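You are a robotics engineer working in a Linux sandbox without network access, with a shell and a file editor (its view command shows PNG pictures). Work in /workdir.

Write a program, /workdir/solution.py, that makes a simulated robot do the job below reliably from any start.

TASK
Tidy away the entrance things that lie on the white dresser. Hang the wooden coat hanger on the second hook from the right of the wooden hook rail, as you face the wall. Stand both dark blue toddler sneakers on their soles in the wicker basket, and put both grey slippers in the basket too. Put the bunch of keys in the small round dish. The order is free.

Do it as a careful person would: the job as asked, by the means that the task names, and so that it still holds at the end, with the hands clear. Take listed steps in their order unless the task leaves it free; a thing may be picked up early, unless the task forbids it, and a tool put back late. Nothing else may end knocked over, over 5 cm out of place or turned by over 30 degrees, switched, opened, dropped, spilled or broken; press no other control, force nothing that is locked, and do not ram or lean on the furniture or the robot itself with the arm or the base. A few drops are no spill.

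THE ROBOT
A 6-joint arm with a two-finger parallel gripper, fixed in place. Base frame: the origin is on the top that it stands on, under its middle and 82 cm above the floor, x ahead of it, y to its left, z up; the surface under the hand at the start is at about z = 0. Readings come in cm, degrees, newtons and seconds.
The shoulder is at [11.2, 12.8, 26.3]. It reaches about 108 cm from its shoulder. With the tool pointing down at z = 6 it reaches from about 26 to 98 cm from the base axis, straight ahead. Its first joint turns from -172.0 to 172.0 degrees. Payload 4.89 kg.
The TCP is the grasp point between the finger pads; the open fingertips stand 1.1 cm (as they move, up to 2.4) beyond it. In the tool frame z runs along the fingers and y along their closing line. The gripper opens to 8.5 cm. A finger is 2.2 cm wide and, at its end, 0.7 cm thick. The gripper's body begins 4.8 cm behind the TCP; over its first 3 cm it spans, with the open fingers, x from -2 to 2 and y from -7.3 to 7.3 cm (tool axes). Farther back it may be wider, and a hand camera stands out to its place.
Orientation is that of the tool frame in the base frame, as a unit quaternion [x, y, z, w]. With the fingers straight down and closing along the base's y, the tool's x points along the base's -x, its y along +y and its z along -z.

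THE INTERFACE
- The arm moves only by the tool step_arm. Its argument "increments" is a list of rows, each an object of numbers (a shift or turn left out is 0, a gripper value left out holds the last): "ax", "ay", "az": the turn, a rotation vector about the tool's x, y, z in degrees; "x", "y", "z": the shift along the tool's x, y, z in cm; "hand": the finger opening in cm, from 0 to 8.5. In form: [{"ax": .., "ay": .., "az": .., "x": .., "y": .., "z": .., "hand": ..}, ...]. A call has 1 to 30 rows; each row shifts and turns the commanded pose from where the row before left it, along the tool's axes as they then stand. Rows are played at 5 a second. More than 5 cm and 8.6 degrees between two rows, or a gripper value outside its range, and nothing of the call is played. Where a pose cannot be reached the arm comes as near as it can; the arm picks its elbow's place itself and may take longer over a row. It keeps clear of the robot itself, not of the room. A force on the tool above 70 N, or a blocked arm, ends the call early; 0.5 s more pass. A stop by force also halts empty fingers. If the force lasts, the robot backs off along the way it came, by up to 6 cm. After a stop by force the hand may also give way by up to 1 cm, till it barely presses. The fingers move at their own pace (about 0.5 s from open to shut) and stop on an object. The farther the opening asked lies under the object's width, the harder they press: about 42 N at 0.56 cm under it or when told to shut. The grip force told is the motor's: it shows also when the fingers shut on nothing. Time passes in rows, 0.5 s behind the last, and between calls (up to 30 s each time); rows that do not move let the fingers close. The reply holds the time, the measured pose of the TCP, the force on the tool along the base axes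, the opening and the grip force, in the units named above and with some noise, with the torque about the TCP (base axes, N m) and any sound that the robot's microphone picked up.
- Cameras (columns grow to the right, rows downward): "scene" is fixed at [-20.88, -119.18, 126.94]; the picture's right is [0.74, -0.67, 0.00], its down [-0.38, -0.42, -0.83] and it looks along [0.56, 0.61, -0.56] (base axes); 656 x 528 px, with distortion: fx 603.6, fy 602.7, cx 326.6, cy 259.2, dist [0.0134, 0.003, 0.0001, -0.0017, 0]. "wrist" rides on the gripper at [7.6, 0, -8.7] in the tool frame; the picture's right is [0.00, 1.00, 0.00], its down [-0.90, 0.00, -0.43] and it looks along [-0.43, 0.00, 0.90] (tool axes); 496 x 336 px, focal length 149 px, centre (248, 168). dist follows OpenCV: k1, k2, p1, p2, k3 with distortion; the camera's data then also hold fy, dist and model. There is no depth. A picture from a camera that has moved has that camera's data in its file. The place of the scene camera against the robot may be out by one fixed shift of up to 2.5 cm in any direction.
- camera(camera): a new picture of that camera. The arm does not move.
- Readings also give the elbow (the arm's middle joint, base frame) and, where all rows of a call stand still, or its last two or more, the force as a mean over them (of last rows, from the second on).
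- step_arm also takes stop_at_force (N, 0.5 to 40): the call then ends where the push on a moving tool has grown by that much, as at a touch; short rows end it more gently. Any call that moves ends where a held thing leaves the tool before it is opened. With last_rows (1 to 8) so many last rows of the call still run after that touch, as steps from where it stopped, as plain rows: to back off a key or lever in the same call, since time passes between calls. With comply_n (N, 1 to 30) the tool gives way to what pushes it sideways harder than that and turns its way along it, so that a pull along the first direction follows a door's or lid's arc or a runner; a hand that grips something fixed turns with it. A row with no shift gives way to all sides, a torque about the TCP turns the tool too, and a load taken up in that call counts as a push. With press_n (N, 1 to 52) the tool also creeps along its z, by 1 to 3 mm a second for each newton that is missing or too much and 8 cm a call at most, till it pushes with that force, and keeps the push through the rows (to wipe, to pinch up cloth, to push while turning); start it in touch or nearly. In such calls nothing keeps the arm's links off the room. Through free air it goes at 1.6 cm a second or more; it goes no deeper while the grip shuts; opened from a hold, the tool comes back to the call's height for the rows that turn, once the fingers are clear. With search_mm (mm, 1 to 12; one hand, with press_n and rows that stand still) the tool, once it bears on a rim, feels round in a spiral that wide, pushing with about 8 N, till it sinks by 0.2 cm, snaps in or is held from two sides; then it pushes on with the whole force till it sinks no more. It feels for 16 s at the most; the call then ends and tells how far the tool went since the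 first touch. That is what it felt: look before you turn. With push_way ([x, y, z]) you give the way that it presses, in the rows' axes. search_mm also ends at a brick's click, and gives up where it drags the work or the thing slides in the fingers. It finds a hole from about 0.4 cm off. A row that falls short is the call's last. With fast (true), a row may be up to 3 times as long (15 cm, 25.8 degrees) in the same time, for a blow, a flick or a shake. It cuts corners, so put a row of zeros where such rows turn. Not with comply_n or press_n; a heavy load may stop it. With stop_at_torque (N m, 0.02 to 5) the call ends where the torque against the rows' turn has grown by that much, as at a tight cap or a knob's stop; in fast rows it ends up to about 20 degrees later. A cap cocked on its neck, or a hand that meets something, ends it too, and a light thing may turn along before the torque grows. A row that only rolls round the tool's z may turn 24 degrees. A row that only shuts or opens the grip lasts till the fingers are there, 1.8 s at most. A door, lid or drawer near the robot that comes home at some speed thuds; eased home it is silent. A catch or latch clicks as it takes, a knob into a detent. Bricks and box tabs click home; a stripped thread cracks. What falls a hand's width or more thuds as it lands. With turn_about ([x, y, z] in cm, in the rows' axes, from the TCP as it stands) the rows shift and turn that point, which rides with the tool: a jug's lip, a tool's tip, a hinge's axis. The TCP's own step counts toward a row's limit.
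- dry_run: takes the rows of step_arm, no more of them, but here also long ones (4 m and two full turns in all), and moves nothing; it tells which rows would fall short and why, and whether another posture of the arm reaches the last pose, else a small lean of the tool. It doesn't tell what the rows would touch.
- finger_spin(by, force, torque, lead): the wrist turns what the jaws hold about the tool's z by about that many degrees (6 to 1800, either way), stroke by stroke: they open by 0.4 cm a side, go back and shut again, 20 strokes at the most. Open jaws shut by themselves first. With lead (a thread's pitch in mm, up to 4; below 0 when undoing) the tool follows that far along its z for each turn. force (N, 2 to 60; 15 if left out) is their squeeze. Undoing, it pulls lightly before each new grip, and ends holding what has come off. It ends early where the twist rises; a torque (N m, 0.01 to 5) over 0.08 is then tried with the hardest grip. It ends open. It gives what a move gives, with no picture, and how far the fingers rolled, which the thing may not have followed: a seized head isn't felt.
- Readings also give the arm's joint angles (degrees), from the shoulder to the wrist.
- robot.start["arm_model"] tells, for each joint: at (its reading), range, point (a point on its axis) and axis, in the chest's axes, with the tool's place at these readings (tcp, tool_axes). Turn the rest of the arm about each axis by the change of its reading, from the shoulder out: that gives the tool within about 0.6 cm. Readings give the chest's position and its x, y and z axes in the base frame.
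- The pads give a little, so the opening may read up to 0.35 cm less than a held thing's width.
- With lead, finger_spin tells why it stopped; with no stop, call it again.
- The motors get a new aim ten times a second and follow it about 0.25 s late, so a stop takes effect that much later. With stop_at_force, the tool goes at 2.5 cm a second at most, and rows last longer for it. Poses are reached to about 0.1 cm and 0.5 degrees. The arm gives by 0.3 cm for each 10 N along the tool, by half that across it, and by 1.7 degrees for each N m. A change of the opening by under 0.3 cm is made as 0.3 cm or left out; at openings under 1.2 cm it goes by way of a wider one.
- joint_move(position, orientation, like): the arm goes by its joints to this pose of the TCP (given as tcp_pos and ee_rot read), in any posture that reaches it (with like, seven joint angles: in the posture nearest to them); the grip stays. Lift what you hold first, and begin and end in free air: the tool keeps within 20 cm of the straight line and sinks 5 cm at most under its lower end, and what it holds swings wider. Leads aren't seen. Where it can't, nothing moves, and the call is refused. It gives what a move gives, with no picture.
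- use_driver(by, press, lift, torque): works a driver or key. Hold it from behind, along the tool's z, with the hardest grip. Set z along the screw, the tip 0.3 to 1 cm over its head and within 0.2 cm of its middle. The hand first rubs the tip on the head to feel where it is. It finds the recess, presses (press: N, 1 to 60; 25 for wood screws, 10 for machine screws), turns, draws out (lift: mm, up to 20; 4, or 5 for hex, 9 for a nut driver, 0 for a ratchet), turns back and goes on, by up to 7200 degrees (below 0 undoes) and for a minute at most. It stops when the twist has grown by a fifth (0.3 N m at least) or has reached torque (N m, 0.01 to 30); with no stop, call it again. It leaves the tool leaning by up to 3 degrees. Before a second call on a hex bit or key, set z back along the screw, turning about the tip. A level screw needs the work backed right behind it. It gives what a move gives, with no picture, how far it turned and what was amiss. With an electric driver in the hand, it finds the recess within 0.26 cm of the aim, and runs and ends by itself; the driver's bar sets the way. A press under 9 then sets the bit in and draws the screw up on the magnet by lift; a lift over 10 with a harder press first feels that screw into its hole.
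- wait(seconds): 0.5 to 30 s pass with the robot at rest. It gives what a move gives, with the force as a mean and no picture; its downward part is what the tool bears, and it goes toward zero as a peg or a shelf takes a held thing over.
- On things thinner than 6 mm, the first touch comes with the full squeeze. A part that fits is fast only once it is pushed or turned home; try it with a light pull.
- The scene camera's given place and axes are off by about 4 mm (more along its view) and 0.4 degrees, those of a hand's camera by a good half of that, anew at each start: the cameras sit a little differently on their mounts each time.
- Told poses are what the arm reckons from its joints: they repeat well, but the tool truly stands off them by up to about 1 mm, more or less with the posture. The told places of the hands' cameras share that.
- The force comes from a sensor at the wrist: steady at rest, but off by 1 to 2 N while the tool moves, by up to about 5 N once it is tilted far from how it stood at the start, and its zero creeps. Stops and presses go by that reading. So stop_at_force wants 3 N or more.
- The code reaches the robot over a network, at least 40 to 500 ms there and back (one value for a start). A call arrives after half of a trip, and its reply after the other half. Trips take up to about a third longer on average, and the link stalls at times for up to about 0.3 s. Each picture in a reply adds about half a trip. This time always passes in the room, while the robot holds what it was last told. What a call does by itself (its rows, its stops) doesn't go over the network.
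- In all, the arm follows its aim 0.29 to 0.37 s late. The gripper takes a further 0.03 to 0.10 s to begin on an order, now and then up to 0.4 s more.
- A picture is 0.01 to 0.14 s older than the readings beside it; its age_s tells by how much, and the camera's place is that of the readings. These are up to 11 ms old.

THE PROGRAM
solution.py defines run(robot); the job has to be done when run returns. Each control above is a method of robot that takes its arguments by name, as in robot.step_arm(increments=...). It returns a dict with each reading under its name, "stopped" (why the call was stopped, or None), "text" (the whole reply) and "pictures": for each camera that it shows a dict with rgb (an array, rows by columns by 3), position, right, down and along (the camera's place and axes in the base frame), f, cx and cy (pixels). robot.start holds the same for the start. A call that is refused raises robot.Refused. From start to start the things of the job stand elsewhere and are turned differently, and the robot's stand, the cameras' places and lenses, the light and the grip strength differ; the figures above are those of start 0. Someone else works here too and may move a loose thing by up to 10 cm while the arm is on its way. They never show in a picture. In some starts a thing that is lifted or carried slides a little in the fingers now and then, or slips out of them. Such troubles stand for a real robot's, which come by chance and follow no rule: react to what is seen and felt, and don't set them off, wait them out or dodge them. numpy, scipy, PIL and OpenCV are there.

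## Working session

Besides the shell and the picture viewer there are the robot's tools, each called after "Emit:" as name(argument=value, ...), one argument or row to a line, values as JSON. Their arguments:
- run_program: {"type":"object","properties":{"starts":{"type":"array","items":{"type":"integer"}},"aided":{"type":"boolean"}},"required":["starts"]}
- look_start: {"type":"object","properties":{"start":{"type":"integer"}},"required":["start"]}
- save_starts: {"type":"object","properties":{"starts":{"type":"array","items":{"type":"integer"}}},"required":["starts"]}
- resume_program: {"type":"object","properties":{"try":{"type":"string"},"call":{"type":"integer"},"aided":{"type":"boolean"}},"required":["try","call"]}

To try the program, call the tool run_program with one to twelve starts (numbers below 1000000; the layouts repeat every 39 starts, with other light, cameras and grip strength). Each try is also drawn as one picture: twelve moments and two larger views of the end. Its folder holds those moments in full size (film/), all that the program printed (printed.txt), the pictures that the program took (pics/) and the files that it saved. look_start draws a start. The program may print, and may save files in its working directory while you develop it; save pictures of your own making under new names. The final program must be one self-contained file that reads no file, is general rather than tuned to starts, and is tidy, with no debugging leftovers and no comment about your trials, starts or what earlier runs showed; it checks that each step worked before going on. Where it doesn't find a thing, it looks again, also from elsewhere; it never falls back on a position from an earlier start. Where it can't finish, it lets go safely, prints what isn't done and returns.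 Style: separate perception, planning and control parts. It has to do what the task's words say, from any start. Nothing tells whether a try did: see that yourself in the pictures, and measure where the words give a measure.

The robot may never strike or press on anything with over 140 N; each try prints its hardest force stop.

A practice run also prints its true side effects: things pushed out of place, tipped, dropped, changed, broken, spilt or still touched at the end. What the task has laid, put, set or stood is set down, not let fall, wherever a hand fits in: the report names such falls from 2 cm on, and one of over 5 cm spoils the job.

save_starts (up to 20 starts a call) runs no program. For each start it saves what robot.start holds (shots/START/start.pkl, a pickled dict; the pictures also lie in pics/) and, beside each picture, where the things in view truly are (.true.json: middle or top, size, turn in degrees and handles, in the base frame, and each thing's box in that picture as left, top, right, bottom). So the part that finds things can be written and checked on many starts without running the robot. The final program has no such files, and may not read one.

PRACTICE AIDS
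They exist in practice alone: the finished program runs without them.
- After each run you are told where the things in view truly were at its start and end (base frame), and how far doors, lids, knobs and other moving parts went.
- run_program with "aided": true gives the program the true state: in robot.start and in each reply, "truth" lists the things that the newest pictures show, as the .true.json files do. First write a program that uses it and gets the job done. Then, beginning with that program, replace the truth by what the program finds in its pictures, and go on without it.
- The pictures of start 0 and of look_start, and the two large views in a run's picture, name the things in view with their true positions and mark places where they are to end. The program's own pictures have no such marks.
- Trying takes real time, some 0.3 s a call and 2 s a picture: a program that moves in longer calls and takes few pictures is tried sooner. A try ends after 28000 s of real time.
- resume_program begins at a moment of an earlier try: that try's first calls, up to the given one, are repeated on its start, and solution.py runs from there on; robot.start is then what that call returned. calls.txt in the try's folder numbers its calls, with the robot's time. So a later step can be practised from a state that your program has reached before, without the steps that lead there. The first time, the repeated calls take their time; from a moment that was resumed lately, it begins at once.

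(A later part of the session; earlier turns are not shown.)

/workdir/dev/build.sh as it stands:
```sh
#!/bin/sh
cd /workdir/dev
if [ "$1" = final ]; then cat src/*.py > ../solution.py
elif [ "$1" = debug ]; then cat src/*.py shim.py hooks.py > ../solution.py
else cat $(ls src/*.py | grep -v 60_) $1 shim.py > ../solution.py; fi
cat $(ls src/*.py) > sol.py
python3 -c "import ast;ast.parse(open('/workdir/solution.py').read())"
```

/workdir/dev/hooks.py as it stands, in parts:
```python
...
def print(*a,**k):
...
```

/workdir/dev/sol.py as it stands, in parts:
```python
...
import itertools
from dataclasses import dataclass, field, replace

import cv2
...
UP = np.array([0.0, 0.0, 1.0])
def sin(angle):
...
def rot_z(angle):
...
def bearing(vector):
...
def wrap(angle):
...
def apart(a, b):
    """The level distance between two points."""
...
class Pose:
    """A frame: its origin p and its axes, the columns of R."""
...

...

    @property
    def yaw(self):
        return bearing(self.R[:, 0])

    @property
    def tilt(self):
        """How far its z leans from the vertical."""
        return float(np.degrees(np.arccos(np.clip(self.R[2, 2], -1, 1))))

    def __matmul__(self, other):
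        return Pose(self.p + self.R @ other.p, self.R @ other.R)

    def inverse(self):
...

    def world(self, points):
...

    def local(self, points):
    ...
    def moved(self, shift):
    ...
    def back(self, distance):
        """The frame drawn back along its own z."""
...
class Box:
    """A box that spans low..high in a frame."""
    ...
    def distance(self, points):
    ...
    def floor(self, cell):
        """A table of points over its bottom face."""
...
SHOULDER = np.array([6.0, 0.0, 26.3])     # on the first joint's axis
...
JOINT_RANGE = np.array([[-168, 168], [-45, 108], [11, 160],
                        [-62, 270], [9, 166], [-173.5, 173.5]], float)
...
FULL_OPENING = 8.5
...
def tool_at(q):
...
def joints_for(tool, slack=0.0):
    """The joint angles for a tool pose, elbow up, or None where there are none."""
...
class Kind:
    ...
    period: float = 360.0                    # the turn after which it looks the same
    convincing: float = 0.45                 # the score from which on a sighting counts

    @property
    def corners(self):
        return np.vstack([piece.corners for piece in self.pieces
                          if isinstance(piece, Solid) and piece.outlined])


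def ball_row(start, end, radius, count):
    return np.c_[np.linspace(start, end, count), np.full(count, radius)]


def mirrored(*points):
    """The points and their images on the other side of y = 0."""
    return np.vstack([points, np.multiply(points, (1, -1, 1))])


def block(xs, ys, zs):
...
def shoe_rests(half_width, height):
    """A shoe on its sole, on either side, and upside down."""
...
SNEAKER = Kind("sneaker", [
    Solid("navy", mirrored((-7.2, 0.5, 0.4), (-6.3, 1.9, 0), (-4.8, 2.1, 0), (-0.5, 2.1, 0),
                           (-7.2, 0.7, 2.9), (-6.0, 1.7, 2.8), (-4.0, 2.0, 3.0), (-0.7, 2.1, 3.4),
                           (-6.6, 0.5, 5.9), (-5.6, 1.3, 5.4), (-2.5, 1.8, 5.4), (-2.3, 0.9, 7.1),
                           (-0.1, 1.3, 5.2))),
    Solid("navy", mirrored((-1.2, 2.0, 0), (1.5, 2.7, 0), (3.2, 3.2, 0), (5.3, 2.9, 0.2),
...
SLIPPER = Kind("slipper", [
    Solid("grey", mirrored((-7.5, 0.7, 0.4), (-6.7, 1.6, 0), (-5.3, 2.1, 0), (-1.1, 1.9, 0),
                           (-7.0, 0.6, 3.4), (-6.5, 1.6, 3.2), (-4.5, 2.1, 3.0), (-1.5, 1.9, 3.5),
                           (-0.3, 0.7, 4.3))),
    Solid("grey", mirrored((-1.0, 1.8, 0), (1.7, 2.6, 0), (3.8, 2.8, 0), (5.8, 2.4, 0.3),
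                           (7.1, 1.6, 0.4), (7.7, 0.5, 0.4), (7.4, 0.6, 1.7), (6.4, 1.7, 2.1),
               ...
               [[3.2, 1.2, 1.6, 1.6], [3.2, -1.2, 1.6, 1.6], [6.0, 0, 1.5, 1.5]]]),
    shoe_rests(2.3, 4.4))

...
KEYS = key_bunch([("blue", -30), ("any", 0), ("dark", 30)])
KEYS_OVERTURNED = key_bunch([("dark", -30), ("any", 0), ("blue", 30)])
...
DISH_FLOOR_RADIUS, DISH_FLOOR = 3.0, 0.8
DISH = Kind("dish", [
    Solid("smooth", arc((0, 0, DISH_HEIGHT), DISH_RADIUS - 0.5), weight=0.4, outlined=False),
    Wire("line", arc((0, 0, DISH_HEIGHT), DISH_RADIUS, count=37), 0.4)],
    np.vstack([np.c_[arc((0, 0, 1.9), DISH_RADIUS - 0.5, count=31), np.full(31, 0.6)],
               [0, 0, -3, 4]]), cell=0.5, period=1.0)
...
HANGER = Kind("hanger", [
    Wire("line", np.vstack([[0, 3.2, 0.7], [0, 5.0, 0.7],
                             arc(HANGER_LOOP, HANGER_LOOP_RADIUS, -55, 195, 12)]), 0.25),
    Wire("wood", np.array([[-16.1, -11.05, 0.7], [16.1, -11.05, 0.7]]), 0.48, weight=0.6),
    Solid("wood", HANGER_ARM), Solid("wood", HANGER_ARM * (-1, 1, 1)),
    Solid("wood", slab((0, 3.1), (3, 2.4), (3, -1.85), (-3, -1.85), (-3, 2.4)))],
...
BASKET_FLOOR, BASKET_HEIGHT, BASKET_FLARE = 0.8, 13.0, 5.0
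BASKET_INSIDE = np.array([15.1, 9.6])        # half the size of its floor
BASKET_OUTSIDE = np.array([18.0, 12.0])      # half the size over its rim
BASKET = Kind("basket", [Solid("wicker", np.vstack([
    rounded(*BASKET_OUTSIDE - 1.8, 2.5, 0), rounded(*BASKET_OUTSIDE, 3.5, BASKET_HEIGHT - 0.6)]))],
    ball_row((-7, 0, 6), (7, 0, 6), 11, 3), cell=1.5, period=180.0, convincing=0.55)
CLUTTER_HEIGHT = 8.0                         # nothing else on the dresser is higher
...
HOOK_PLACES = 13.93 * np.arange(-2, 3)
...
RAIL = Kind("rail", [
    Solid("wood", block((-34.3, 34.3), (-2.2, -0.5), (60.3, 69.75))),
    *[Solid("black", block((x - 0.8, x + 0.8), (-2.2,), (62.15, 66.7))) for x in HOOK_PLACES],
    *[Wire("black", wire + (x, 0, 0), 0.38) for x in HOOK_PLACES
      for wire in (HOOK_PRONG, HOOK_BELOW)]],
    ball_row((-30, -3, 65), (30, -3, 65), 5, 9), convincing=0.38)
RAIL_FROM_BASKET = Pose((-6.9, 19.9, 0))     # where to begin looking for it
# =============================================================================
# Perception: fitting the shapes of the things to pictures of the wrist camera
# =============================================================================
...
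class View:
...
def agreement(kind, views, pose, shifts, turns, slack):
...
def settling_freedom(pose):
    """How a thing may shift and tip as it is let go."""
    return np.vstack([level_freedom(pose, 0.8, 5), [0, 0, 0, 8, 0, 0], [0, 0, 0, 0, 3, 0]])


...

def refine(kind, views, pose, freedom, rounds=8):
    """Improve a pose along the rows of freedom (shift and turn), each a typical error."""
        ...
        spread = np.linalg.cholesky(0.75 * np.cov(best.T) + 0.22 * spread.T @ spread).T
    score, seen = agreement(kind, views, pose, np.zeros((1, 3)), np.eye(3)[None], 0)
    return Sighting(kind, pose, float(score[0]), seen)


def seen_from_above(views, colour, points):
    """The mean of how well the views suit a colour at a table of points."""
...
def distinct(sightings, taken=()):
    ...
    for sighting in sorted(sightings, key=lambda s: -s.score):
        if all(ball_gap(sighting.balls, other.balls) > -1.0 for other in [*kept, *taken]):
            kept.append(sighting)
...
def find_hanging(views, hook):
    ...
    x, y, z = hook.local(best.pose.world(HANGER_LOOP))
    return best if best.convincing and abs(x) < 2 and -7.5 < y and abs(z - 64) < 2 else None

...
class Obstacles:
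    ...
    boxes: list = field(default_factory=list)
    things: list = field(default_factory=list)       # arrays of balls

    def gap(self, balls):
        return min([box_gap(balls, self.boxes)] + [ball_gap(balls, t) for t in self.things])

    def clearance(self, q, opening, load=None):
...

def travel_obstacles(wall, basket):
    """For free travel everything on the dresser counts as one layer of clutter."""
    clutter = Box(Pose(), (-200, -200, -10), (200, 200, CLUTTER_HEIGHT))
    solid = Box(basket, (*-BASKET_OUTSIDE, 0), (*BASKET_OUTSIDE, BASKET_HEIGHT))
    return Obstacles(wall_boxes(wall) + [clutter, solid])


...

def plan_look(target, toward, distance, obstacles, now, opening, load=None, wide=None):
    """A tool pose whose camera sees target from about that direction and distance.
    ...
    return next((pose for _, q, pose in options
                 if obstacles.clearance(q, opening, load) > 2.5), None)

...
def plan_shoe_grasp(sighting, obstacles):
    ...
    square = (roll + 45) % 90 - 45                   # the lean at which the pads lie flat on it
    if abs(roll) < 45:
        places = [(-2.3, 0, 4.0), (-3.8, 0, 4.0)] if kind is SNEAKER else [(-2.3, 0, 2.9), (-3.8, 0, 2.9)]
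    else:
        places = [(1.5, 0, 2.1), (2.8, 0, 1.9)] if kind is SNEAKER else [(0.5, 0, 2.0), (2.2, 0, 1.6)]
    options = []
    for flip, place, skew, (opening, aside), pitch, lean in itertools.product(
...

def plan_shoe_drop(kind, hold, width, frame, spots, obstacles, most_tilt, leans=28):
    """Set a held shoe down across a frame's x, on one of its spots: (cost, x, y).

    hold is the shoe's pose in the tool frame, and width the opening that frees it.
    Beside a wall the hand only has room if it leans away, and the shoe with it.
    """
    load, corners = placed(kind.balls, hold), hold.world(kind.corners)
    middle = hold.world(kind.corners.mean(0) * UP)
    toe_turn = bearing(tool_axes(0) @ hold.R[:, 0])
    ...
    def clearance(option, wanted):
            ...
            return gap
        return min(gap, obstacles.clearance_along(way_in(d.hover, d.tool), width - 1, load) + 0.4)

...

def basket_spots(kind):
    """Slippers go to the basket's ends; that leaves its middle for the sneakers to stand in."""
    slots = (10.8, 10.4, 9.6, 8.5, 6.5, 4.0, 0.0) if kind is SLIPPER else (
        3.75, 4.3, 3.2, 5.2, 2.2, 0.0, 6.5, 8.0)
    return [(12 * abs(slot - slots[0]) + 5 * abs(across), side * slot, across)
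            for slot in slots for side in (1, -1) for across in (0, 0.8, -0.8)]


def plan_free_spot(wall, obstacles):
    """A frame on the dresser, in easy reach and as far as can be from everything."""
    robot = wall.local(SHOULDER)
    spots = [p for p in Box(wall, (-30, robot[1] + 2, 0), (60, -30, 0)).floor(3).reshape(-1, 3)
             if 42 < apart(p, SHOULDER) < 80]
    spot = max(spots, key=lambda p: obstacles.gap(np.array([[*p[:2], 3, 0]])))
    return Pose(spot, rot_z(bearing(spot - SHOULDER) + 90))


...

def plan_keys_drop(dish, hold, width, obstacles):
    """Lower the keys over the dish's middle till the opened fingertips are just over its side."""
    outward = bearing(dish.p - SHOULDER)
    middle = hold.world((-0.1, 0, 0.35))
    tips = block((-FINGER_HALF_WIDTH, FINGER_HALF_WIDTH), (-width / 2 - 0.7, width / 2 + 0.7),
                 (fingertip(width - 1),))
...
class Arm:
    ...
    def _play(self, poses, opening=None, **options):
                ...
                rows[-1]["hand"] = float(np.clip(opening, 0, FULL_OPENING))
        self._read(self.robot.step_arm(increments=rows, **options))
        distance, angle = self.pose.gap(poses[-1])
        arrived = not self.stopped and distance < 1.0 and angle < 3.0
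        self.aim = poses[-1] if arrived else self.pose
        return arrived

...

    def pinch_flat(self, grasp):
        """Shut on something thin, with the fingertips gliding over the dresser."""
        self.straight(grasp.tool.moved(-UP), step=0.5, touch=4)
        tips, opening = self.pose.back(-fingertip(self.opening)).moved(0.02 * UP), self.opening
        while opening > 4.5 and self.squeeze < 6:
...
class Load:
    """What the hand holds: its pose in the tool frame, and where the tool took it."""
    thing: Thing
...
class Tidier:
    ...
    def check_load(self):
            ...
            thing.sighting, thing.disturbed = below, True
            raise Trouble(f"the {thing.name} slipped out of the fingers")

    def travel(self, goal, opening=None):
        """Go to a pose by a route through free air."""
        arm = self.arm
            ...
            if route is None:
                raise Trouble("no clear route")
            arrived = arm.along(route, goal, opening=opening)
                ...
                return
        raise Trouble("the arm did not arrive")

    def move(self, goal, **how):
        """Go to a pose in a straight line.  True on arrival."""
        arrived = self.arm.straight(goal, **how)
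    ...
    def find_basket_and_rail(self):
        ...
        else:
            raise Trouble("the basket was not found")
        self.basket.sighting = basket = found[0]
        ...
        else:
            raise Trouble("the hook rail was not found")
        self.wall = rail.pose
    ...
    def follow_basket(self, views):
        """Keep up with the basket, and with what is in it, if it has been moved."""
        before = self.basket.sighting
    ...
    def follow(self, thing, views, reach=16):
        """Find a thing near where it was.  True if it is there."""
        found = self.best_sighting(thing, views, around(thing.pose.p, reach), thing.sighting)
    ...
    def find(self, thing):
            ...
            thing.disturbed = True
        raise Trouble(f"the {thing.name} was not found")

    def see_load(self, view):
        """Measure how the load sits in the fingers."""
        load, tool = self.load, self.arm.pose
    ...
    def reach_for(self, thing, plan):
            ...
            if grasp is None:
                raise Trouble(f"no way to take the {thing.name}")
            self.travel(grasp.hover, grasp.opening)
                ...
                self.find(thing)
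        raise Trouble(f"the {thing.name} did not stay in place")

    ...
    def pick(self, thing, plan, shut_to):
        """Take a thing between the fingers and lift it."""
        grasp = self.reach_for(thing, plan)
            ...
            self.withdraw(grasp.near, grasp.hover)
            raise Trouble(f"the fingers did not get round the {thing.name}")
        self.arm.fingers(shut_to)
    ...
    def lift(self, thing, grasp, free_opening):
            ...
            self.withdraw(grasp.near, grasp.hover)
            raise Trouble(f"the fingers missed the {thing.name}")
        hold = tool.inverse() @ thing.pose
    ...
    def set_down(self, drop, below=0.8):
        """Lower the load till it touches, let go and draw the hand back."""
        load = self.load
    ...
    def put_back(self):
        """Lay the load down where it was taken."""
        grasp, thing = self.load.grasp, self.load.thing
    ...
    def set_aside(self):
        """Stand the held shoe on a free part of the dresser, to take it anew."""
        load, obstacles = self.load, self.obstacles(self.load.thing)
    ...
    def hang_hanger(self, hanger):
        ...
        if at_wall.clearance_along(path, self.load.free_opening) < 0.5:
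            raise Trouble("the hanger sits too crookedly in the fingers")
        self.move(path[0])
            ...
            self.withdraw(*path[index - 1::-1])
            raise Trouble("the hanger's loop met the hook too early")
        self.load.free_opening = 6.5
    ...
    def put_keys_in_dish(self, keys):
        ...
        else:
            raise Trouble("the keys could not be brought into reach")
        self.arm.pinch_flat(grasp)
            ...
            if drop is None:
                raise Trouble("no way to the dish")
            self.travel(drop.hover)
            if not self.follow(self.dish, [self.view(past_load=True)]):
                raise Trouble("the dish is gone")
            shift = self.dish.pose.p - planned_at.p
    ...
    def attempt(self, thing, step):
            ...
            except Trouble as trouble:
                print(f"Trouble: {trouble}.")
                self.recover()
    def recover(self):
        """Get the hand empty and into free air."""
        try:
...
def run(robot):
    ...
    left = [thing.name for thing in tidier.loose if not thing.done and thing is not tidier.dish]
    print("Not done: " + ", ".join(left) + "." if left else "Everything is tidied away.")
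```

```bash
cd /workdir/dev && cp -r src src_v1 && cat > src/35_scene.py <<'E'


# ---- What is known of the room ----------------------------------------------

@dataclass(eq=False)
class Thing:
    """One of the things of the job."""
    kinds: tuple
    sighting: Sighting = None
    done: bool = False
    handled: bool = False                    # it has been let go, and may lie in any way
    attempts: int = 0

    @property
    def name(self):
        return self.kinds[0].name

    @property
    def pose(self):
        return self.sighting.pose

    def expect_at(self, pose):
        self.sighting = replace(self.sighting, pose=pose)


class Scene:
    """Where everything is, kept up to date from views."""

    def __init__(self):
        self.wall = None
        self.basket, self.dish = Thing((BASKET,)), Thing((DISH,))
        self.hanger, self.keys = Thing((HANGER,)), Thing((KEYS, KEYS_OVERTURNED))
        self.sneakers = [Thing((SNEAKER,)) for _ in range(2)]
        self.slippers = [Thing((SLIPPER,)) for _ in range(2)]
        self.shoes = self.slippers + self.sneakers
        self.loose = [self.hanger, *self.sneakers, *self.slippers, self.dish, self.keys]
        self.clutter = np.zeros((0, 4))
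        self.mirages = []                    # sightings that a closer look has refuted
        self.first_views, self.first_sightings = [], []

    @property
    def hook(self):
        return self.wall @ Pose((HOOK_PLACES[-2], 0, 0))

    @property
    def dresser(self):
        return Box(self.wall, (-45, -80, 0), (80, -2, 0))

    @property
    def basket_floor(self):
        return Box(self.basket.pose, (*-BASKET_INSIDE, BASKET_FLOOR), (*BASKET_INSIDE, BASKET_FLOOR))

    def sightings(self, *without):
        return [thing.sighting for thing in self.loose if thing.sighting and thing not in without]

    def in_basket(self, sighting):
        middle = self.basket.pose.local(sighting.middle)
        return bool((np.abs(middle[:2]) < BASKET_INSIDE).all() and middle[2] < BASKET_HEIGHT - 2)

    def is_stowed(self, shoe):
        return self.in_basket(shoe.sighting) and (shoe in self.slippers or shoe.pose.tilt < 20)

    def take_stock(self, views):
        """From views of the whole dresser, place all that is not known yet."""
        self.follow_basket(views)
        for thing in self.loose:
            if thing.sighting is None:
                thing.sighting = self.best_sighting(thing, views, self.dresser)
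        known = [self.basket.sighting, *self.sightings()]
        self.clutter = find_clutter(views, self.dresser, [sighting.balls for sighting in known])
        if not self.first_views:
            self.first_views, self.first_sightings = views, known

    def is_background(self, sighting):
        """Whether the first views show the same there, though nothing of the job lay there."""
        if any(sighting.overlaps(first) for first in self.first_sightings):
            return False
        return judge(sighting.kind, self.first_views, sighting.pose).score > 0.6 * sighting.score

    def is_credible(self, thing, sighting):
        if not thing.handled:
            return sighting.convincing()
        if self.in_basket(sighting):         # nothing in there could be mistaken for it
            return sighting.convincing(0.7)
        return sighting.convincing(0.9) and not self.is_background(sighting)

    def best_sighting(self, thing, views, area, guess=None):
        """The best credible sighting of a thing in an area, or None."""
        found = []
        if guess:
            found.append(refine(guess.kind, views, guess.pose, level_freedom(guess.pose, 0.6, 3)))
        if thing.handled:
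            for kind in thing.kinds:
                found += [s for s in search(kind, views, area, kind.rests) if not self.in_basket(s)]
                if area.distance(self.basket.pose.p) < BASKET_OUTSIDE[0]:
                    found += filter(self.in_basket, search(kind, views, self.basket_floor, kind.rests))
        else:
            found += search(thing.kinds[0], views, area, count=6 if guess else 12)
        taken = self.sightings(thing) + [s for s in self.mirages if s.kind in thing.kinds and not guess]
        return next(iter(distinct([s for s in found if self.is_credible(thing, s)], taken)), None)

    def follow(self, thing, views, reach=16):
        """Find a thing near where it was.  True if it is there."""
        found = self.best_sighting(thing, views, around(thing.pose.p, reach), thing.sighting)
        if found and thing.handled and thing in self.shoes:
            settled = refine(found.kind, views, found.pose, settling_freedom(found.pose))
            found = settled if settled.score > found.score + 0.06 else found
        thing.sighting = found or thing.sighting
        return found is not None

    def confirm(self, thing, view):
        """Whether a close view shows a thing in its place, which it also corrects."""
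        before = thing.sighting
        now = refine(before.kind, [view], before.pose, level_freedom(before.pose, 0.4, 3))
        shift, turn = before.pose.gap(now.pose)
        there = now.score > 0.7 * now.kind.convincing and shift < 1.2 and turn < 10
        if there:
            thing.sighting = now
        return there

    def follow_basket(self, views):
        """Keep up with the basket, and with what is in it, if it has been moved."""
        before = self.basket.pose
        found = [refine(BASKET, views, before, level_freedom(before, 0.7, 1.5))]
        if not found[0].convincing():
            found += search(BASKET, views, around(before.p, 14), count=4)
        now = max(found, key=lambda sighting: sighting.score)
        if not now.convincing(0.75):
            return
        if abs(wrap(now.pose.yaw - before.yaw)) > 90:
            now.pose = now.pose @ Pose(R=rot_z(180))
        if apart(now.pose.p, before.p) > 2:
            for shoe in self.shoes:
                if shoe.done:
                    shoe.expect_at(now.pose @ before.inverse() @ shoe.pose)
        self.basket.sighting = now

    def keys_are_in_dish(self, views):
        dish = self.dish.pose.p
        return any(s.convincing() and apart(s.pose.p, dish) < DISH_FLOOR_RADIUS
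                   for kind in self.keys.kinds
                   for s in search(kind, views, around(dish, 4, DISH_FLOOR + 0.2), count=4))
E
cat > src/60_job.py <<'E'


# =============================================================================
# The job: look, plan, act and check, step by step
# =============================================================================

ATTEMPTS = 7                                 # for each thing


@dataclass
class Load:
    """What the hand holds: its pose in the tool frame, and where the tool took it."""
    thing: Thing
    hold: Pose
    grasp: Grasp
    free_opening: float

    @property
    def kind(self):
        return self.thing.sighting.kind

    @property
    def balls(self):
        return placed(self.kind.balls, self.hold)


class Tidier:
    """Does the job with an arm, in a scene."""

    def __init__(self, robot):
        self.arm, self.scene = Arm(robot), Scene()
        self.load = None
        self.way_out = []                    # the poses that lead the hand back into free air

    # ---- Moving ---------------------------------------------------------------

    def check_load(self):
        if self.load and not self.arm.holds():
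            thing, self.load = self.load.thing, None
            thing.expect_at(Pose((*self.arm.pose.p[:2], 0), thing.pose.R))
            thing.handled = True
            raise Trouble(f"the {thing.name} slipped out of the fingers")

    def move(self, goal, **how):
        """Go to a pose in a straight line.  True on arrival."""
        arrived = self.arm.straight(goal, **how)
        self.check_load()
        return arrived

    def withdraw(self):
        """Take the way out, also past a stop as the fingers come off something."""
        while self.way_out:
            if not self.move(self.way_out[0]):
                self.move(self.way_out[0])
            del self.way_out[0]

    def travel(self, goal, opening=None):
        """Go to a pose by a route through free air."""
        arm = self.arm
        self.withdraw()
        for _ in range(3):
            target = joints_for(goal, slack=3)
            route = None if target is None else plan_route(
                arm.joints, target, travel_obstacles(self.scene), max(arm.opening, opening or 0),
                self.load and self.load.balls)
            if route is None:
                raise Trouble("no clear route")
            arrived = arm.along(route, goal, opening=opening)
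            self.check_load()
            if arrived:
                return
        raise Trouble("the arm did not arrive")

    # ---- Looking --------------------------------------------------------------

    def view(self, picture=None, past_load=False):
        arm = self.arm
        balls = robot_balls(arm.joints, arm.pose, arm.opening)
        if past_load:
            balls = np.vstack([balls, placed(self.load.balls, arm.pose)])
        return View(picture or arm.picture(), balls)

    def look(self, target, toward, distance, wide=False):
        """A view of a target from about that distance, and direction in the wall's frame."""
        axes = self.scene.wall.R
        for further in (0, 6, 14):
            pose = plan_look(np.asarray(target, float), axes @ toward, distance + further,
                             travel_obstacles(self.scene), self.arm.joints,
                             axes[:, 0] if wide else None)
            with suppress(Trouble):
                if pose is not None:
                    self.travel(pose, FULL_OPENING)
                    break
        return self.view()

    def find_basket(self):
        """Look about from the start pose, which is high above everything."""
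        home, views = self.arm.joints, [self.view(self.arm.robot.start["pictures"]["wrist"])]
        for swing in (0, 50, -50, 100, -100):
            for roll in (-70, 70):
                with suppress(Trouble):
                    self.travel(tool_at(np.clip(home + (swing, 0, 0, 0, 0, roll), *JOINT_RANGE.T)))
                    views.append(self.view())
            for basket in search(BASKET, views, around(SHOULDER, 110)):
                if basket.convincing():
                    if basket.pose.local(SHOULDER)[1] > 0:
                        basket.pose = basket.pose @ Pose(R=rot_z(180))
                    self.scene.basket.sighting = basket
                    return
        raise Trouble("the basket was not found")

    def find_wall(self):
        """Find the rail on the wall behind the basket, and measure the hook from close by."""
        scene = self.scene
        scene.wall = scene.basket.pose @ RAIL_FROM_BASKET
        for along in (0, -25, 25):
            views = [self.look(scene.wall.world((along, -2, 65)), (0, 1, -0.25), 38, wide=True)]
            rail = find_rail(views, scene.wall @ Pose((along, 0, 0)))
            if rail.convincing():
                break
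        else:
            raise Trouble("the hook rail was not found")
        scene.wall = rail.pose
        aslant = -0.5 * np.sign(scene.hook.local(SHOULDER)[0])
        views.append(self.look(scene.hook.world((0, -4, 65)), (aslant, 1, -0.1), 26, wide=True))
        scene.wall = refine(RAIL, views, rail.pose, level_freedom(rail.pose, 0.6, 0.6)).pose

    def survey(self, shift=0.0):
        """Look all over the dresser."""
        spots = (-10, -58), (18, -60), (46, -58), (46, -28), (18, -28), (-10, -30)
        self.scene.take_stock([self.look(self.scene.wall.world((x + shift, y, 0)), -UP, 42, wide=True)
                               for x, y in spots])

    def find(self, thing):
        """Look for a thing: where it was, also from the sides, and then everywhere."""
        if thing.sighting:
            views = []
            for toward in (-UP, (0.4, 0.2, -1), (-0.4, 0.2, -1)):
                views.append(self.look((*thing.pose.p[:2], 0), toward, 32))
                if self.scene.follow(thing, views, reach=26):
                    return
            if not thing.handled:
                self.scene.mirages.append(thing.sighting)
        thing.sighting = None
        for shift in (-8, 8):
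            self.survey(shift)
            if thing.sighting:
                return
        raise Trouble(f"the {thing.name} was not found")

    def see_load(self, view):
        """Measure how the load sits in the fingers."""
        load, tool = self.load, self.arm.pose
        kind = load.kind.squashed(load.hold.R[1], self.arm.opening)
        seen = refine_held(kind, view, tool, load.hold)
        if seen.convincing(0.8):
            load.hold = tool.inverse() @ seen.pose

    # ---- Picking up and letting go ----------------------------------------------

    def reach_for(self, thing, plan):
        """Bring the fingers close to a thing, following it if it is moved.  Gives the grasp."""
        for _ in range(5):
            planned_at, grasp = thing.pose, plan(thing.sighting, near_obstacles(self.scene, thing))
            if grasp is None:
                raise Trouble(f"no way to take the {thing.name}")
            self.travel(grasp.hover, grasp.opening)
            found = self.scene.follow(thing, [self.view()])
            if found and np.less(planned_at.gap(thing.pose), (1.0, 8)).all():
                self.way_out = [grasp.hover]
                self.move(grasp.carried(thing.pose @ planned_at.inverse()).near)
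                if self.scene.confirm(thing, self.view()):
                    self.way_out = [self.arm.aim, grasp.hover]
                    return grasp.carried(thing.pose @ planned_at.inverse())
                self.withdraw()
                found = self.scene.follow(thing, [self.view()])
            if not found:
                self.find(thing)
        raise Trouble(f"the {thing.name} did not stay in place")

    def pick(self, thing, plan, shut_to):
        """Take a thing between the fingers and lift it."""
        grasp = self.reach_for(thing, plan)
        self.move(grasp.tool, step=1.0, touch=5)
        if self.arm.pose.gap(grasp.tool)[0] > 0.7 or not self.scene.confirm(thing, self.view()):
            raise Trouble(f"the fingers did not get round the {thing.name}")
        self.arm.fingers(shut_to)
        self.lift(thing, grasp, max(self.arm.opening + 1.1, 5.4), BASKET_HEIGHT + 2.5)
        self.see_load(self.view())

    def lift(self, thing, grasp, free_opening, height):
        tool = self.arm.pose
        if not self.arm.holds():
            self.arm.fingers(grasp.opening)
            raise Trouble(f"the fingers missed the {thing.name}")
        hold = tool.inverse() @ thing.pose
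        if thing in self.scene.shoes and thing.pose.tilt < 20:
            hold.p[1] -= hold.world(3 * UP)[1]                   # the fingers have centred it
        self.load = Load(thing, hold, grasp, min(free_opening, FULL_OPENING))
        rise = tool.moved((height - thing.sighting.floor) * UP)
        obstacles = near_obstacles(self.scene, thing)
        if obstacles.clearance_along(way_in(rise, tool), self.arm.opening) > -0.3:
            self.way_out = [rise]
        else:
            self.way_out = [tool.moved(UP), grasp.near.moved(UP), grasp.hover]
        self.withdraw()

    def set_down(self, drop, below=0.8):
        """Lower the load till it touches, let go and draw the hand back."""
        self.way_out = [drop.hover]
        self.move(drop.hover.toward(drop.tool, 0.6), touch=7)
        if not self.arm.stopped:
            self.move(drop.tool.moved(-below * UP), step=0.6, touch=6)
        if self.arm.pose.p[2] > drop.tool.p[2] + 1.8:
            raise Trouble(f"something is in the way of the {self.load.thing.name}")
        self.let_go()
        self.withdraw()

    def let_go(self):
        load, self.load = self.load, None
        load.thing.expect_at(self.arm.pose @ load.hold)
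        load.thing.handled = True
        self.arm.release(load.free_opening)
        if abs(self.arm.pose.R[2, 1]) > sin(40):                 # a finger is under the thing
            self.way_out.insert(0, self.arm.pose.back(6))

    def put_back(self):
        """Lay the load down where it was taken."""
        grasp = self.load.grasp
        self.travel(grasp.hover.moved(2 * UP))
        self.way_out = [grasp.near, grasp.hover]
        self.move(grasp.near, touch=7)
        if not self.arm.stopped:
            self.move(grasp.tool.moved(-0.3 * UP), step=0.6, touch=6)
        self.let_go()

    # ---- The shoes ----------------------------------------------------------------

    def stow_shoe(self, shoe):
        scene = self.scene
        self.pick(shoe, plan_shoe_grasp, shut_to=1.0)

        def plan():
            return plan_shoe_in_basket(self.load, scene.basket.pose, near_obstacles(scene, shoe))

        drop = plan()
        for _ in range(3):
            if drop is None:
                break
            self.travel(drop.hover)
            picture = self.arm.picture()
            scene.follow_basket([self.view(picture, past_load=True)])
            self.see_load(self.view(picture))
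            drop = plan()
            if drop and np.less(drop.hover.gap(self.arm.pose), (2.5, 15)).all():
                self.move(drop.hover)
                self.set_down(drop)
                return
        self.stand_aside()

    def stand_aside(self):
        """Stand the held shoe on a free part of the dresser, to take it anew."""
        thing = self.load.thing
        drop = plan_shoe_aside(self.load, self.scene.wall, near_obstacles(self.scene, thing))
        if drop is None:
            raise Trouble(f"no place for the {thing.name}")
        self.travel(drop.hover)
        self.set_down(drop)

    def check_shoe(self, shoe):
        scene = self.scene
        if not (shoe.sighting and scene.in_basket(shoe.sighting)
                and scene.follow(shoe, [self.view()], reach=8) and scene.is_stowed(shoe)):
            self.find(shoe)
        return scene.is_stowed(shoe)

    # ---- The hanger -----------------------------------------------------------------

    def hang_hanger(self, hanger):
        hook, at_wall = self.scene.hook, Obstacles(wall_boxes(self.scene.wall, with_fittings=False))
        self.pick(hanger, partial(plan_hanger_grasp, hook=hook, at_wall=at_wall), shut_to=2.0)
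        self.load.free_opening = 6.5
        for stage in (0, 1):
            self.travel(plan_threading(hook, self.load.hold)[stage])
            self.see_load(self.view())
        path = plan_threading(hook, self.load.hold)[1:]
        if at_wall.clearance_along(path, self.load.free_opening) < 0.5:
            raise Trouble("the hanger sits too crookedly in the fingers")
        for index, pose in enumerate(path):
            how = {"step": 1.0} if index < 2 else {"step": 0.4, "touch": 4}
            if not self.move(pose, **how):
                break
            self.way_out.insert(0, pose)
        if self.arm.pose.gap(path[-1])[0] > 1.6:
            raise Trouble("the hanger's loop met the hook too early")
        self.way_out = [self.arm.pose.back(4), self.arm.pose.back(12)]
        self.let_go()
        hanger.sighting = None
        self.withdraw()

    def check_hanger(self, hanger):
        hook = self.scene.hook
        if hanger.done or hanger.sighting is None:
            for aslant in (0, 0.5, -0.5):
                view = self.look(hook.world((0, -4, 58)), (aslant, 1, -0.15), 30, wide=True)
                hanger.sighting = find_hanging([view], hook)
                if hanger.sighting:
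                    return True
        self.find(hanger)
        return False

    # ---- The keys -------------------------------------------------------------------

    def put_keys_in_dish(self, keys):
        dish = self.scene.dish
        self.find(dish)
        self.pick_keys(keys)
        for _ in range(3):
            planned_at = dish.pose
            drop = plan_keys_drop(dish.pose, self.load, near_obstacles(self.scene, keys, dish))
            if drop is None:
                raise Trouble("no way to the dish")
            self.travel(drop.hover)
            if not self.scene.follow(dish, [self.view(past_load=True)]):
                raise Trouble("the dish is gone")
            shift = dish.pose.p - planned_at.p
            if np.linalg.norm(shift) < 1.0:
                self.set_down(Drop(drop.tool.moved(shift), drop.hover.moved(shift)), below=0)
                return
        raise Trouble("the dish did not stay in place")

    def pick_keys(self, keys):
        """Draw the keys into reach if need be, pinch them and lift them."""
        for _ in range(5):
            grasp = self.reach_for(keys, partial(plan_keys_grasp, wall=self.scene.wall))
            self.move(grasp.tool.moved(1.5 * UP), step=1.0, touch=5)
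            if not self.scene.confirm(keys, self.view()):
                self.find(keys)
            elif grasp.slide is not None:
                self.slide_keys(keys, grasp)
            else:
                self.arm.pinch_flat(grasp.tool)
                self.lift(keys, grasp, self.arm.opening + 0.9, CLUTTER_HEIGHT + 3)
                return
        raise Trouble("the keys could not be brought into reach")

    def slide_keys(self, keys, grasp):
        self.move(grasp.tool.moved(-0.8 * UP), step=0.5, touch=4)
        pressed = self.arm.pose.moved(-0.25 * UP)
        self.move(pressed)
        self.move(pressed.moved(grasp.slide), step=1.0)
        self.way_out = [self.arm.pose.moved(2 * UP), grasp.hover.moved(grasp.slide)]
        self.withdraw()
        keys.expect_at(keys.pose.moved(grasp.slide))
        if not self.scene.follow(keys, [self.view()], reach=np.linalg.norm(grasp.slide) + 6):
            self.find(keys)

    def check_keys(self, keys):
        scene = self.scene
        if keys.handled and scene.dish.sighting:
            for toward in (-UP, (-0.4, 0.2, -1)):
                views = [self.look(scene.dish.pose.p, toward, 20)]
                scene.follow(scene.dish, views)
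                if scene.keys_are_in_dish(views):
                    return True
        self.find(keys)
        return False

    # ---- The whole ------------------------------------------------------------------

    def recover(self, trouble):
        """Get the hand empty and into free air."""
        print(f"Trouble: {trouble}.")
        with suppress(Trouble):
            if self.load:
                self.put_back()
        with suppress(Trouble):
            self.withdraw()
        self.arm.rest(1.0)

    def work_on(self, thing, step, check):
        """Do a step and check it, till the thing is in its place or its attempts are used up."""
        known = thing.sighting is not None and thing.attempts == 0
        while not thing.done and thing.attempts <= ATTEMPTS:
            try:
                thing.done = not known and check(thing)
                known = False
                if not thing.done:
                    thing.attempts += 1
                    if thing.attempts <= ATTEMPTS:
                        step(thing)
            except Trouble as trouble:
                thing.attempts += 1
                self.recover(trouble)

    def inspect(self, chores):
        """Look once more at all that is done."""
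        scene = self.scene
        for thing, _, check in reversed(chores):
            if thing is scene.shoes[-1]:
                scene.follow_basket([self.look(scene.basket.pose.p, -UP, 32, wide=True)])
            try:
                thing.done = thing.done and check(thing)
            except Trouble as trouble:
                thing.done = False
                self.recover(trouble)

    def tidy(self):
        scene = self.scene
        chores = [*[(shoe, self.stow_shoe, self.check_shoe) for shoe in scene.shoes],
                  (scene.hanger, self.hang_hanger, self.check_hanger),
                  (scene.keys, self.put_keys_in_dish, self.check_keys)]
        self.find_basket()
        self.find_wall()
        self.survey()
        for _ in range(3):
            for chore in chores:
                self.work_on(*chore)
            self.inspect(chores)
            if all(thing.done or thing.attempts > ATTEMPTS for thing, _, _ in chores):
                break


def run(robot):
    tidier = Tidier(robot)
    try:
        tidier.tidy()
    except Trouble as trouble:
        tidier.recover(trouble)
    scene = tidier.scene
    left = [thing.name for thing in scene.loose if not thing.done and thing is not scene.dish]
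    print("Not done: " + ", ".join(left) + "." if left else "Everything is tidied away.")
E
python3 - <<'E'
def sub(p,*pairs):
    s=open(p).read()
    for a,b in pairs:
        assert s.count(a)==1,(p,a,s.count(a))
        s=s.replace(a,b)
    open(p,'w').write(s)
sub('src/00_head.py',('from dataclasses import dataclass, field, replace\n','from contextlib import suppress\nfrom dataclasses import dataclass, field, replace\nfrom functools import partial\n'))
sub('src/20_things.py',
('''    convincing: float = 0.45                 # the score from which on a sighting counts
''','''    convincing: float = 0.45                 # the score from which on a sighting counts
    soft_width: float = 0.0                  # a grip narrower than this squashes it
'''),
('''                          if isinstance(piece, Solid) and piece.outlined])
''','''                          if isinstance(piece, Solid) and piece.outlined])

    def squashed(self, axis, opening):
        """Its shape between fingers that close along an axis of its own frame."""
        if opening >= self.soft_width:
            return self
        middle = self.corners.mean(0)
        squash = (1 - opening / self.soft_width) * np.outer(axis, axis)
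        return replace(self, pieces=[
            replace(piece, corners=piece.corners - (piece.corners - middle) @ squash)
            for piece in self.pieces])
'''),
('    shoe_rests(2.3, 4.4))','    shoe_rests(2.3, 4.4), soft_width=4.3)'))
sub('src/30_perception.py',
('''    @property
    def convincing(self):
        return self.score > self.kind.convincing and self.seen > 0.4
''','''    @property
    def middle(self):
        return self.balls[:, :3].mean(0)

    def convincing(self, strictness=1.0):
        return self.score > strictness * self.kind.convincing and self.seen > 0.4

    def overlaps(self, other):
        return ball_gap(self.balls, other.balls) < -1.0
'''),
('''    return np.vstack([level_freedom(pose, 0.8, 5), [0, 0, 0, 8, 0, 0], [0, 0, 0, 0, 3, 0]])''',
'''    return np.vstack([level_freedom(pose, 0.6, 4), [*pose.R[2] * 0.3, 0, 0, 0],
                      [0, 0, 0, 10, 0, 0], [0, 0, 0, 0, 4, 0]])'''),
('''def refine(kind, views, pose, freedom, rounds=8):''','''def judge(kind, views, pose):
    """The sighting of a thing at just that pose."""
    views = clearest(views, pose.world(kind.balls[:, :3]))
    score, seen = agreement(kind, views, pose, np.zeros((1, 3)), np.eye(3)[None], 0)
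    return Sighting(kind, pose, float(score[0]), seen)


def refine(kind, views, pose, freedom, rounds=8):'''),
('''    score, seen = agreement(kind, views, pose, np.zeros((1, 3)), np.eye(3)[None], 0)
    return Sighting(kind, pose, float(score[0]), seen)


def seen_from_above''','''    return judge(kind, views, pose)


def seen_from_above'''),
('''        if all(ball_gap(sighting.balls, other.balls) > -1.0 for other in [*kept, *taken]):''','''        if not any(sighting.overlaps(other) for other in [*kept, *taken]):'''),
('best if best.convincing and','best if best.convincing() and'))
sub('src/40_planning.py',
('''def travel_obstacles(wall, basket):
    """For free travel everything on the dresser counts as one layer of clutter."""
    clutter = Box(Pose(), (-200, -200, -10), (200, 200, CLUTTER_HEIGHT))
    solid = Box(basket, (*-BASKET_OUTSIDE, 0), (*BASKET_OUTSIDE, BASKET_HEIGHT))
    return Obstacles(wall_boxes(wall) + [clutter, solid])
''','''def near_obstacles(scene, *without):
    """For work close to the dresser, each thing counts with its own shape."""
    things = [sighting.balls for sighting in scene.sightings(*without)]
    return Obstacles(wall_boxes(scene.wall) + basket_walls(scene.basket.pose),
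                     np.vstack([scene.clutter, *things]))


def travel_obstacles(scene):
    """For free travel, everything on the dresser counts as one layer of clutter."""
    if scene.wall is None:
        return Obstacles()
    clutter = Box(Pose(), (-200, -200, -10), (200, 200, CLUTTER_HEIGHT))
    basket = Box(scene.basket.pose, (*-BASKET_OUTSIDE, 0), (*BASKET_OUTSIDE, BASKET_HEIGHT))
    return Obstacles(wall_boxes(scene.wall) + [clutter, basket])
'''),
('''    things: list = field(default_factory=list)       # arrays of balls

    def gap(self, balls):
        return min([box_gap(balls, self.boxes)] + [ball_gap(balls, t) for t in self.things])
''','''    balls: np.ndarray = field(default_factory=lambda: np.zeros((0, 4)))

    def gap(self, balls):
        return min(box_gap(balls, self.boxes), ball_gap(balls, self.balls))
'''),
('def plan_look(target, toward, distance, obstacles, now, opening, load=None, wide=None):','def plan_look(target, toward, distance, obstacles, now, wide=None):'),
('obstacles.clearance(q, opening, load) > 2.5), None)','obstacles.clearance(q, FULL_OPENING) > 2.5), None)'),
('''    if abs(roll) < 45:
        places = [(-2.3, 0, 4.0), (-3.8, 0, 4.0)] if kind is SNEAKER else [(-2.3, 0, 2.9), (-3.8, 0, 2.9)]
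    else:
        places = [(1.5, 0, 2.1), (2.8, 0, 1.9)] if kind is SNEAKER else [(0.5, 0, 2.0), (2.2, 0, 1.6)]
''','''    if abs(roll) < 45:
        places = [(x, 0, 4.0 if kind is SNEAKER else 2.9) for x in (-2.3, -3.8)]
    else:                                            # shallow, to leave its lower edge free
        places = [(x, sin(roll) * (kind is SNEAKER), 2.1) for x in (1.2, 2.6)]
'''),
('''def plan_shoe_drop(kind, hold, width, frame, spots, obstacles, most_tilt, leans=28):
    """Set a held shoe down across a frame's x, on one of its spots: (cost, x, y).

    hold is the shoe's pose in the tool frame, and width the opening that frees it.
    Beside a wall the hand only has room if it leans away, and the shoe with it.
    """
    load, corners = placed(kind.balls, hold), hold.world(kind.corners)
''','''def plan_shoe_drop(load, frame, spots, obstacles, most_tilt, leans):
    """Set a held shoe down across a frame's x, on one of its spots: (cost, x, y).

    Beside a wall the hand only has room if it leans away, and the shoe with it.
    """
    kind, hold, width = load.kind, load.hold, load.free_opening
    balls, corners = load.balls, hold.world(kind.corners)
'''),
('width - 1, load) + 0.4)','width - 1, balls) + 0.4)'),
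('''def basket_spots(kind):
    """Slippers go to the basket's ends; that leaves its middle for the sneakers to stand in."""
    slots = (10.8, 10.4, 9.6, 8.5, 6.5, 4.0, 0.0) if kind is SLIPPER else (
        3.75, 4.3, 3.2, 5.2, 2.2, 0.0, 6.5, 8.0)
    return [(12 * abs(slot - slots[0]) + 5 * abs(across), side * slot, across)
            for slot in slots for side in (1, -1) for across in (0, 0.8, -0.8)]


def plan_free_spot(wall, obstacles):
    """A frame on the dresser, in easy reach and as far as can be from everything."""
    robot = wall.local(SHOULDER)
    spots = [p for p in Box(wall, (-30, robot[1] + 2, 0), (60, -30, 0)).floor(3).reshape(-1, 3)
             if 42 < apart(p, SHOULDER) < 80]
    spot = max(spots, key=lambda p: obstacles.gap(np.array([[*p[:2], 3, 0]])))
    return Pose(spot, rot_z(bearing(spot - SHOULDER) + 90))
''','''def plan_shoe_in_basket(load, basket, obstacles):
    """Slippers go to the basket's ends; that leaves its middle for the sneakers to stand in."""
    if load.kind is SLIPPER:
        slots, most_tilt = (10.8, 10.4, 9.6, 8.5, 6.5, 4.0, 0.0), 180
    else:
        slots, most_tilt = (3.75, 4.3, 3.2, 5.2, 2.2, 0.0, 6.5, 8.0), 16
    spots = [(12 * abs(slot - slots[0]) + 5 * abs(across), side * slot, across)
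             for slot in slots for side in (1, -1) for across in (0, 0.8, -0.8)]
    return plan_shoe_drop(load, basket.moved(BASKET_FLOOR * UP), spots, obstacles, most_tilt, 28)


def plan_shoe_aside(load, wall, obstacles):
    """Stand a shoe on a free part of the dresser, so nearly upright that it rolls onto its sole."""
    front = wall.local(SHOULDER)[1] + 2
    places = [p for p in Box(wall, (-30, front, 0), (60, -30, 0)).floor(3).reshape(-1, 3)
              if 42 < apart(p, SHOULDER) < 80]
    place = max(places, key=lambda p: obstacles.gap(np.array([[*p[:2], 3, 0]])))
    frame = Pose(place, rot_z(bearing(place - SHOULDER) + 90))
    spots = [(abs(x) + abs(y), x, y) for x in (0, -5, 5) for y in (0, -5, 5)]
    return plan_shoe_drop(load, frame, spots, obstacles, 180, 64)
'''),
('''def plan_keys_drop(dish, hold, width, obstacles):
    """Lower the keys over the dish's middle till the opened fingertips are just over its side."""
    outward = bearing(dish.p - SHOULDER)
    middle = hold.world((-0.1, 0, 0.35))
''','''def plan_keys_grasp(sighting, obstacles, wall):
    return plan_keys_pinch(sighting, obstacles) or plan_keys_slide(sighting, obstacles, wall)


def plan_keys_drop(dish, load, obstacles):
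    """Lower the keys over the dish's middle till the opened fingertips are just over its side."""
    outward, width = bearing(dish.p - SHOULDER), load.free_opening
    middle = load.hold.world((-0.1, 0, 0.35))
'''))
sub('src/50_control.py',
('''        self._read(self.robot.step_arm(increments=rows, **options))
''','''        try:
            self._read(self.robot.step_arm(increments=rows, **options))
        except self.robot.Refused as refusal:
            raise Trouble(f"a move was refused ({refusal})") from None
'''),
('''    def pinch_flat(self, grasp):
        """Shut on something thin, with the fingertips gliding over the dresser."""
        self.straight(grasp.tool.moved(-UP), step=0.5, touch=4)
''','''    def release(self, opening):
        """Open the fingers; if one is underneath, it stays where it is."""
        across = self.aim.R[:, 1] * np.sign(self.aim.R[2, 1])
        if across[2] > sin(40):
            self._play([self.aim.moved(across * (opening - self.opening) / 2)] * 2, opening)
        if not self.fingers(opening):
            self.fingers(opening)

    def pinch_flat(self, tool):
        """Shut on something thin, with the fingertips gliding over the dresser."""
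        self.straight(tool.moved(-UP), step=0.5, touch=4)
'''))
E
cat > sub.py <<'E'
def sub(p,*pairs):
    p='/workdir/dev/src/'+p; s=open(p).read()
    for a,b in pairs:
        assert s.count(a)==1,(p,a,s.count(a))
        s=s.replace(a,b)
    open(p,'w').write(s)
E
./build.sh debug && python3 -c "import sol" && python3 -m pyflakes sol.py 2>&1 | head
```

```text
python3.13: No module named pyflakes
```

```bash
cd /workdir/dev && python3 - <<'E'
from sub import sub
sub('60_job.py',('''            self.way_out = [tool.moved(UP), grasp.near.moved(UP), grasp.hover]
        self.withdraw()
''','''            self.way_out = [tool.moved(UP), grasp.near.moved(UP), grasp.hover]
        self.withdraw()
        thing.expect_at(self.arm.pose @ hold)
'''))
E
./build.sh debug
```

```text
(no output)
```

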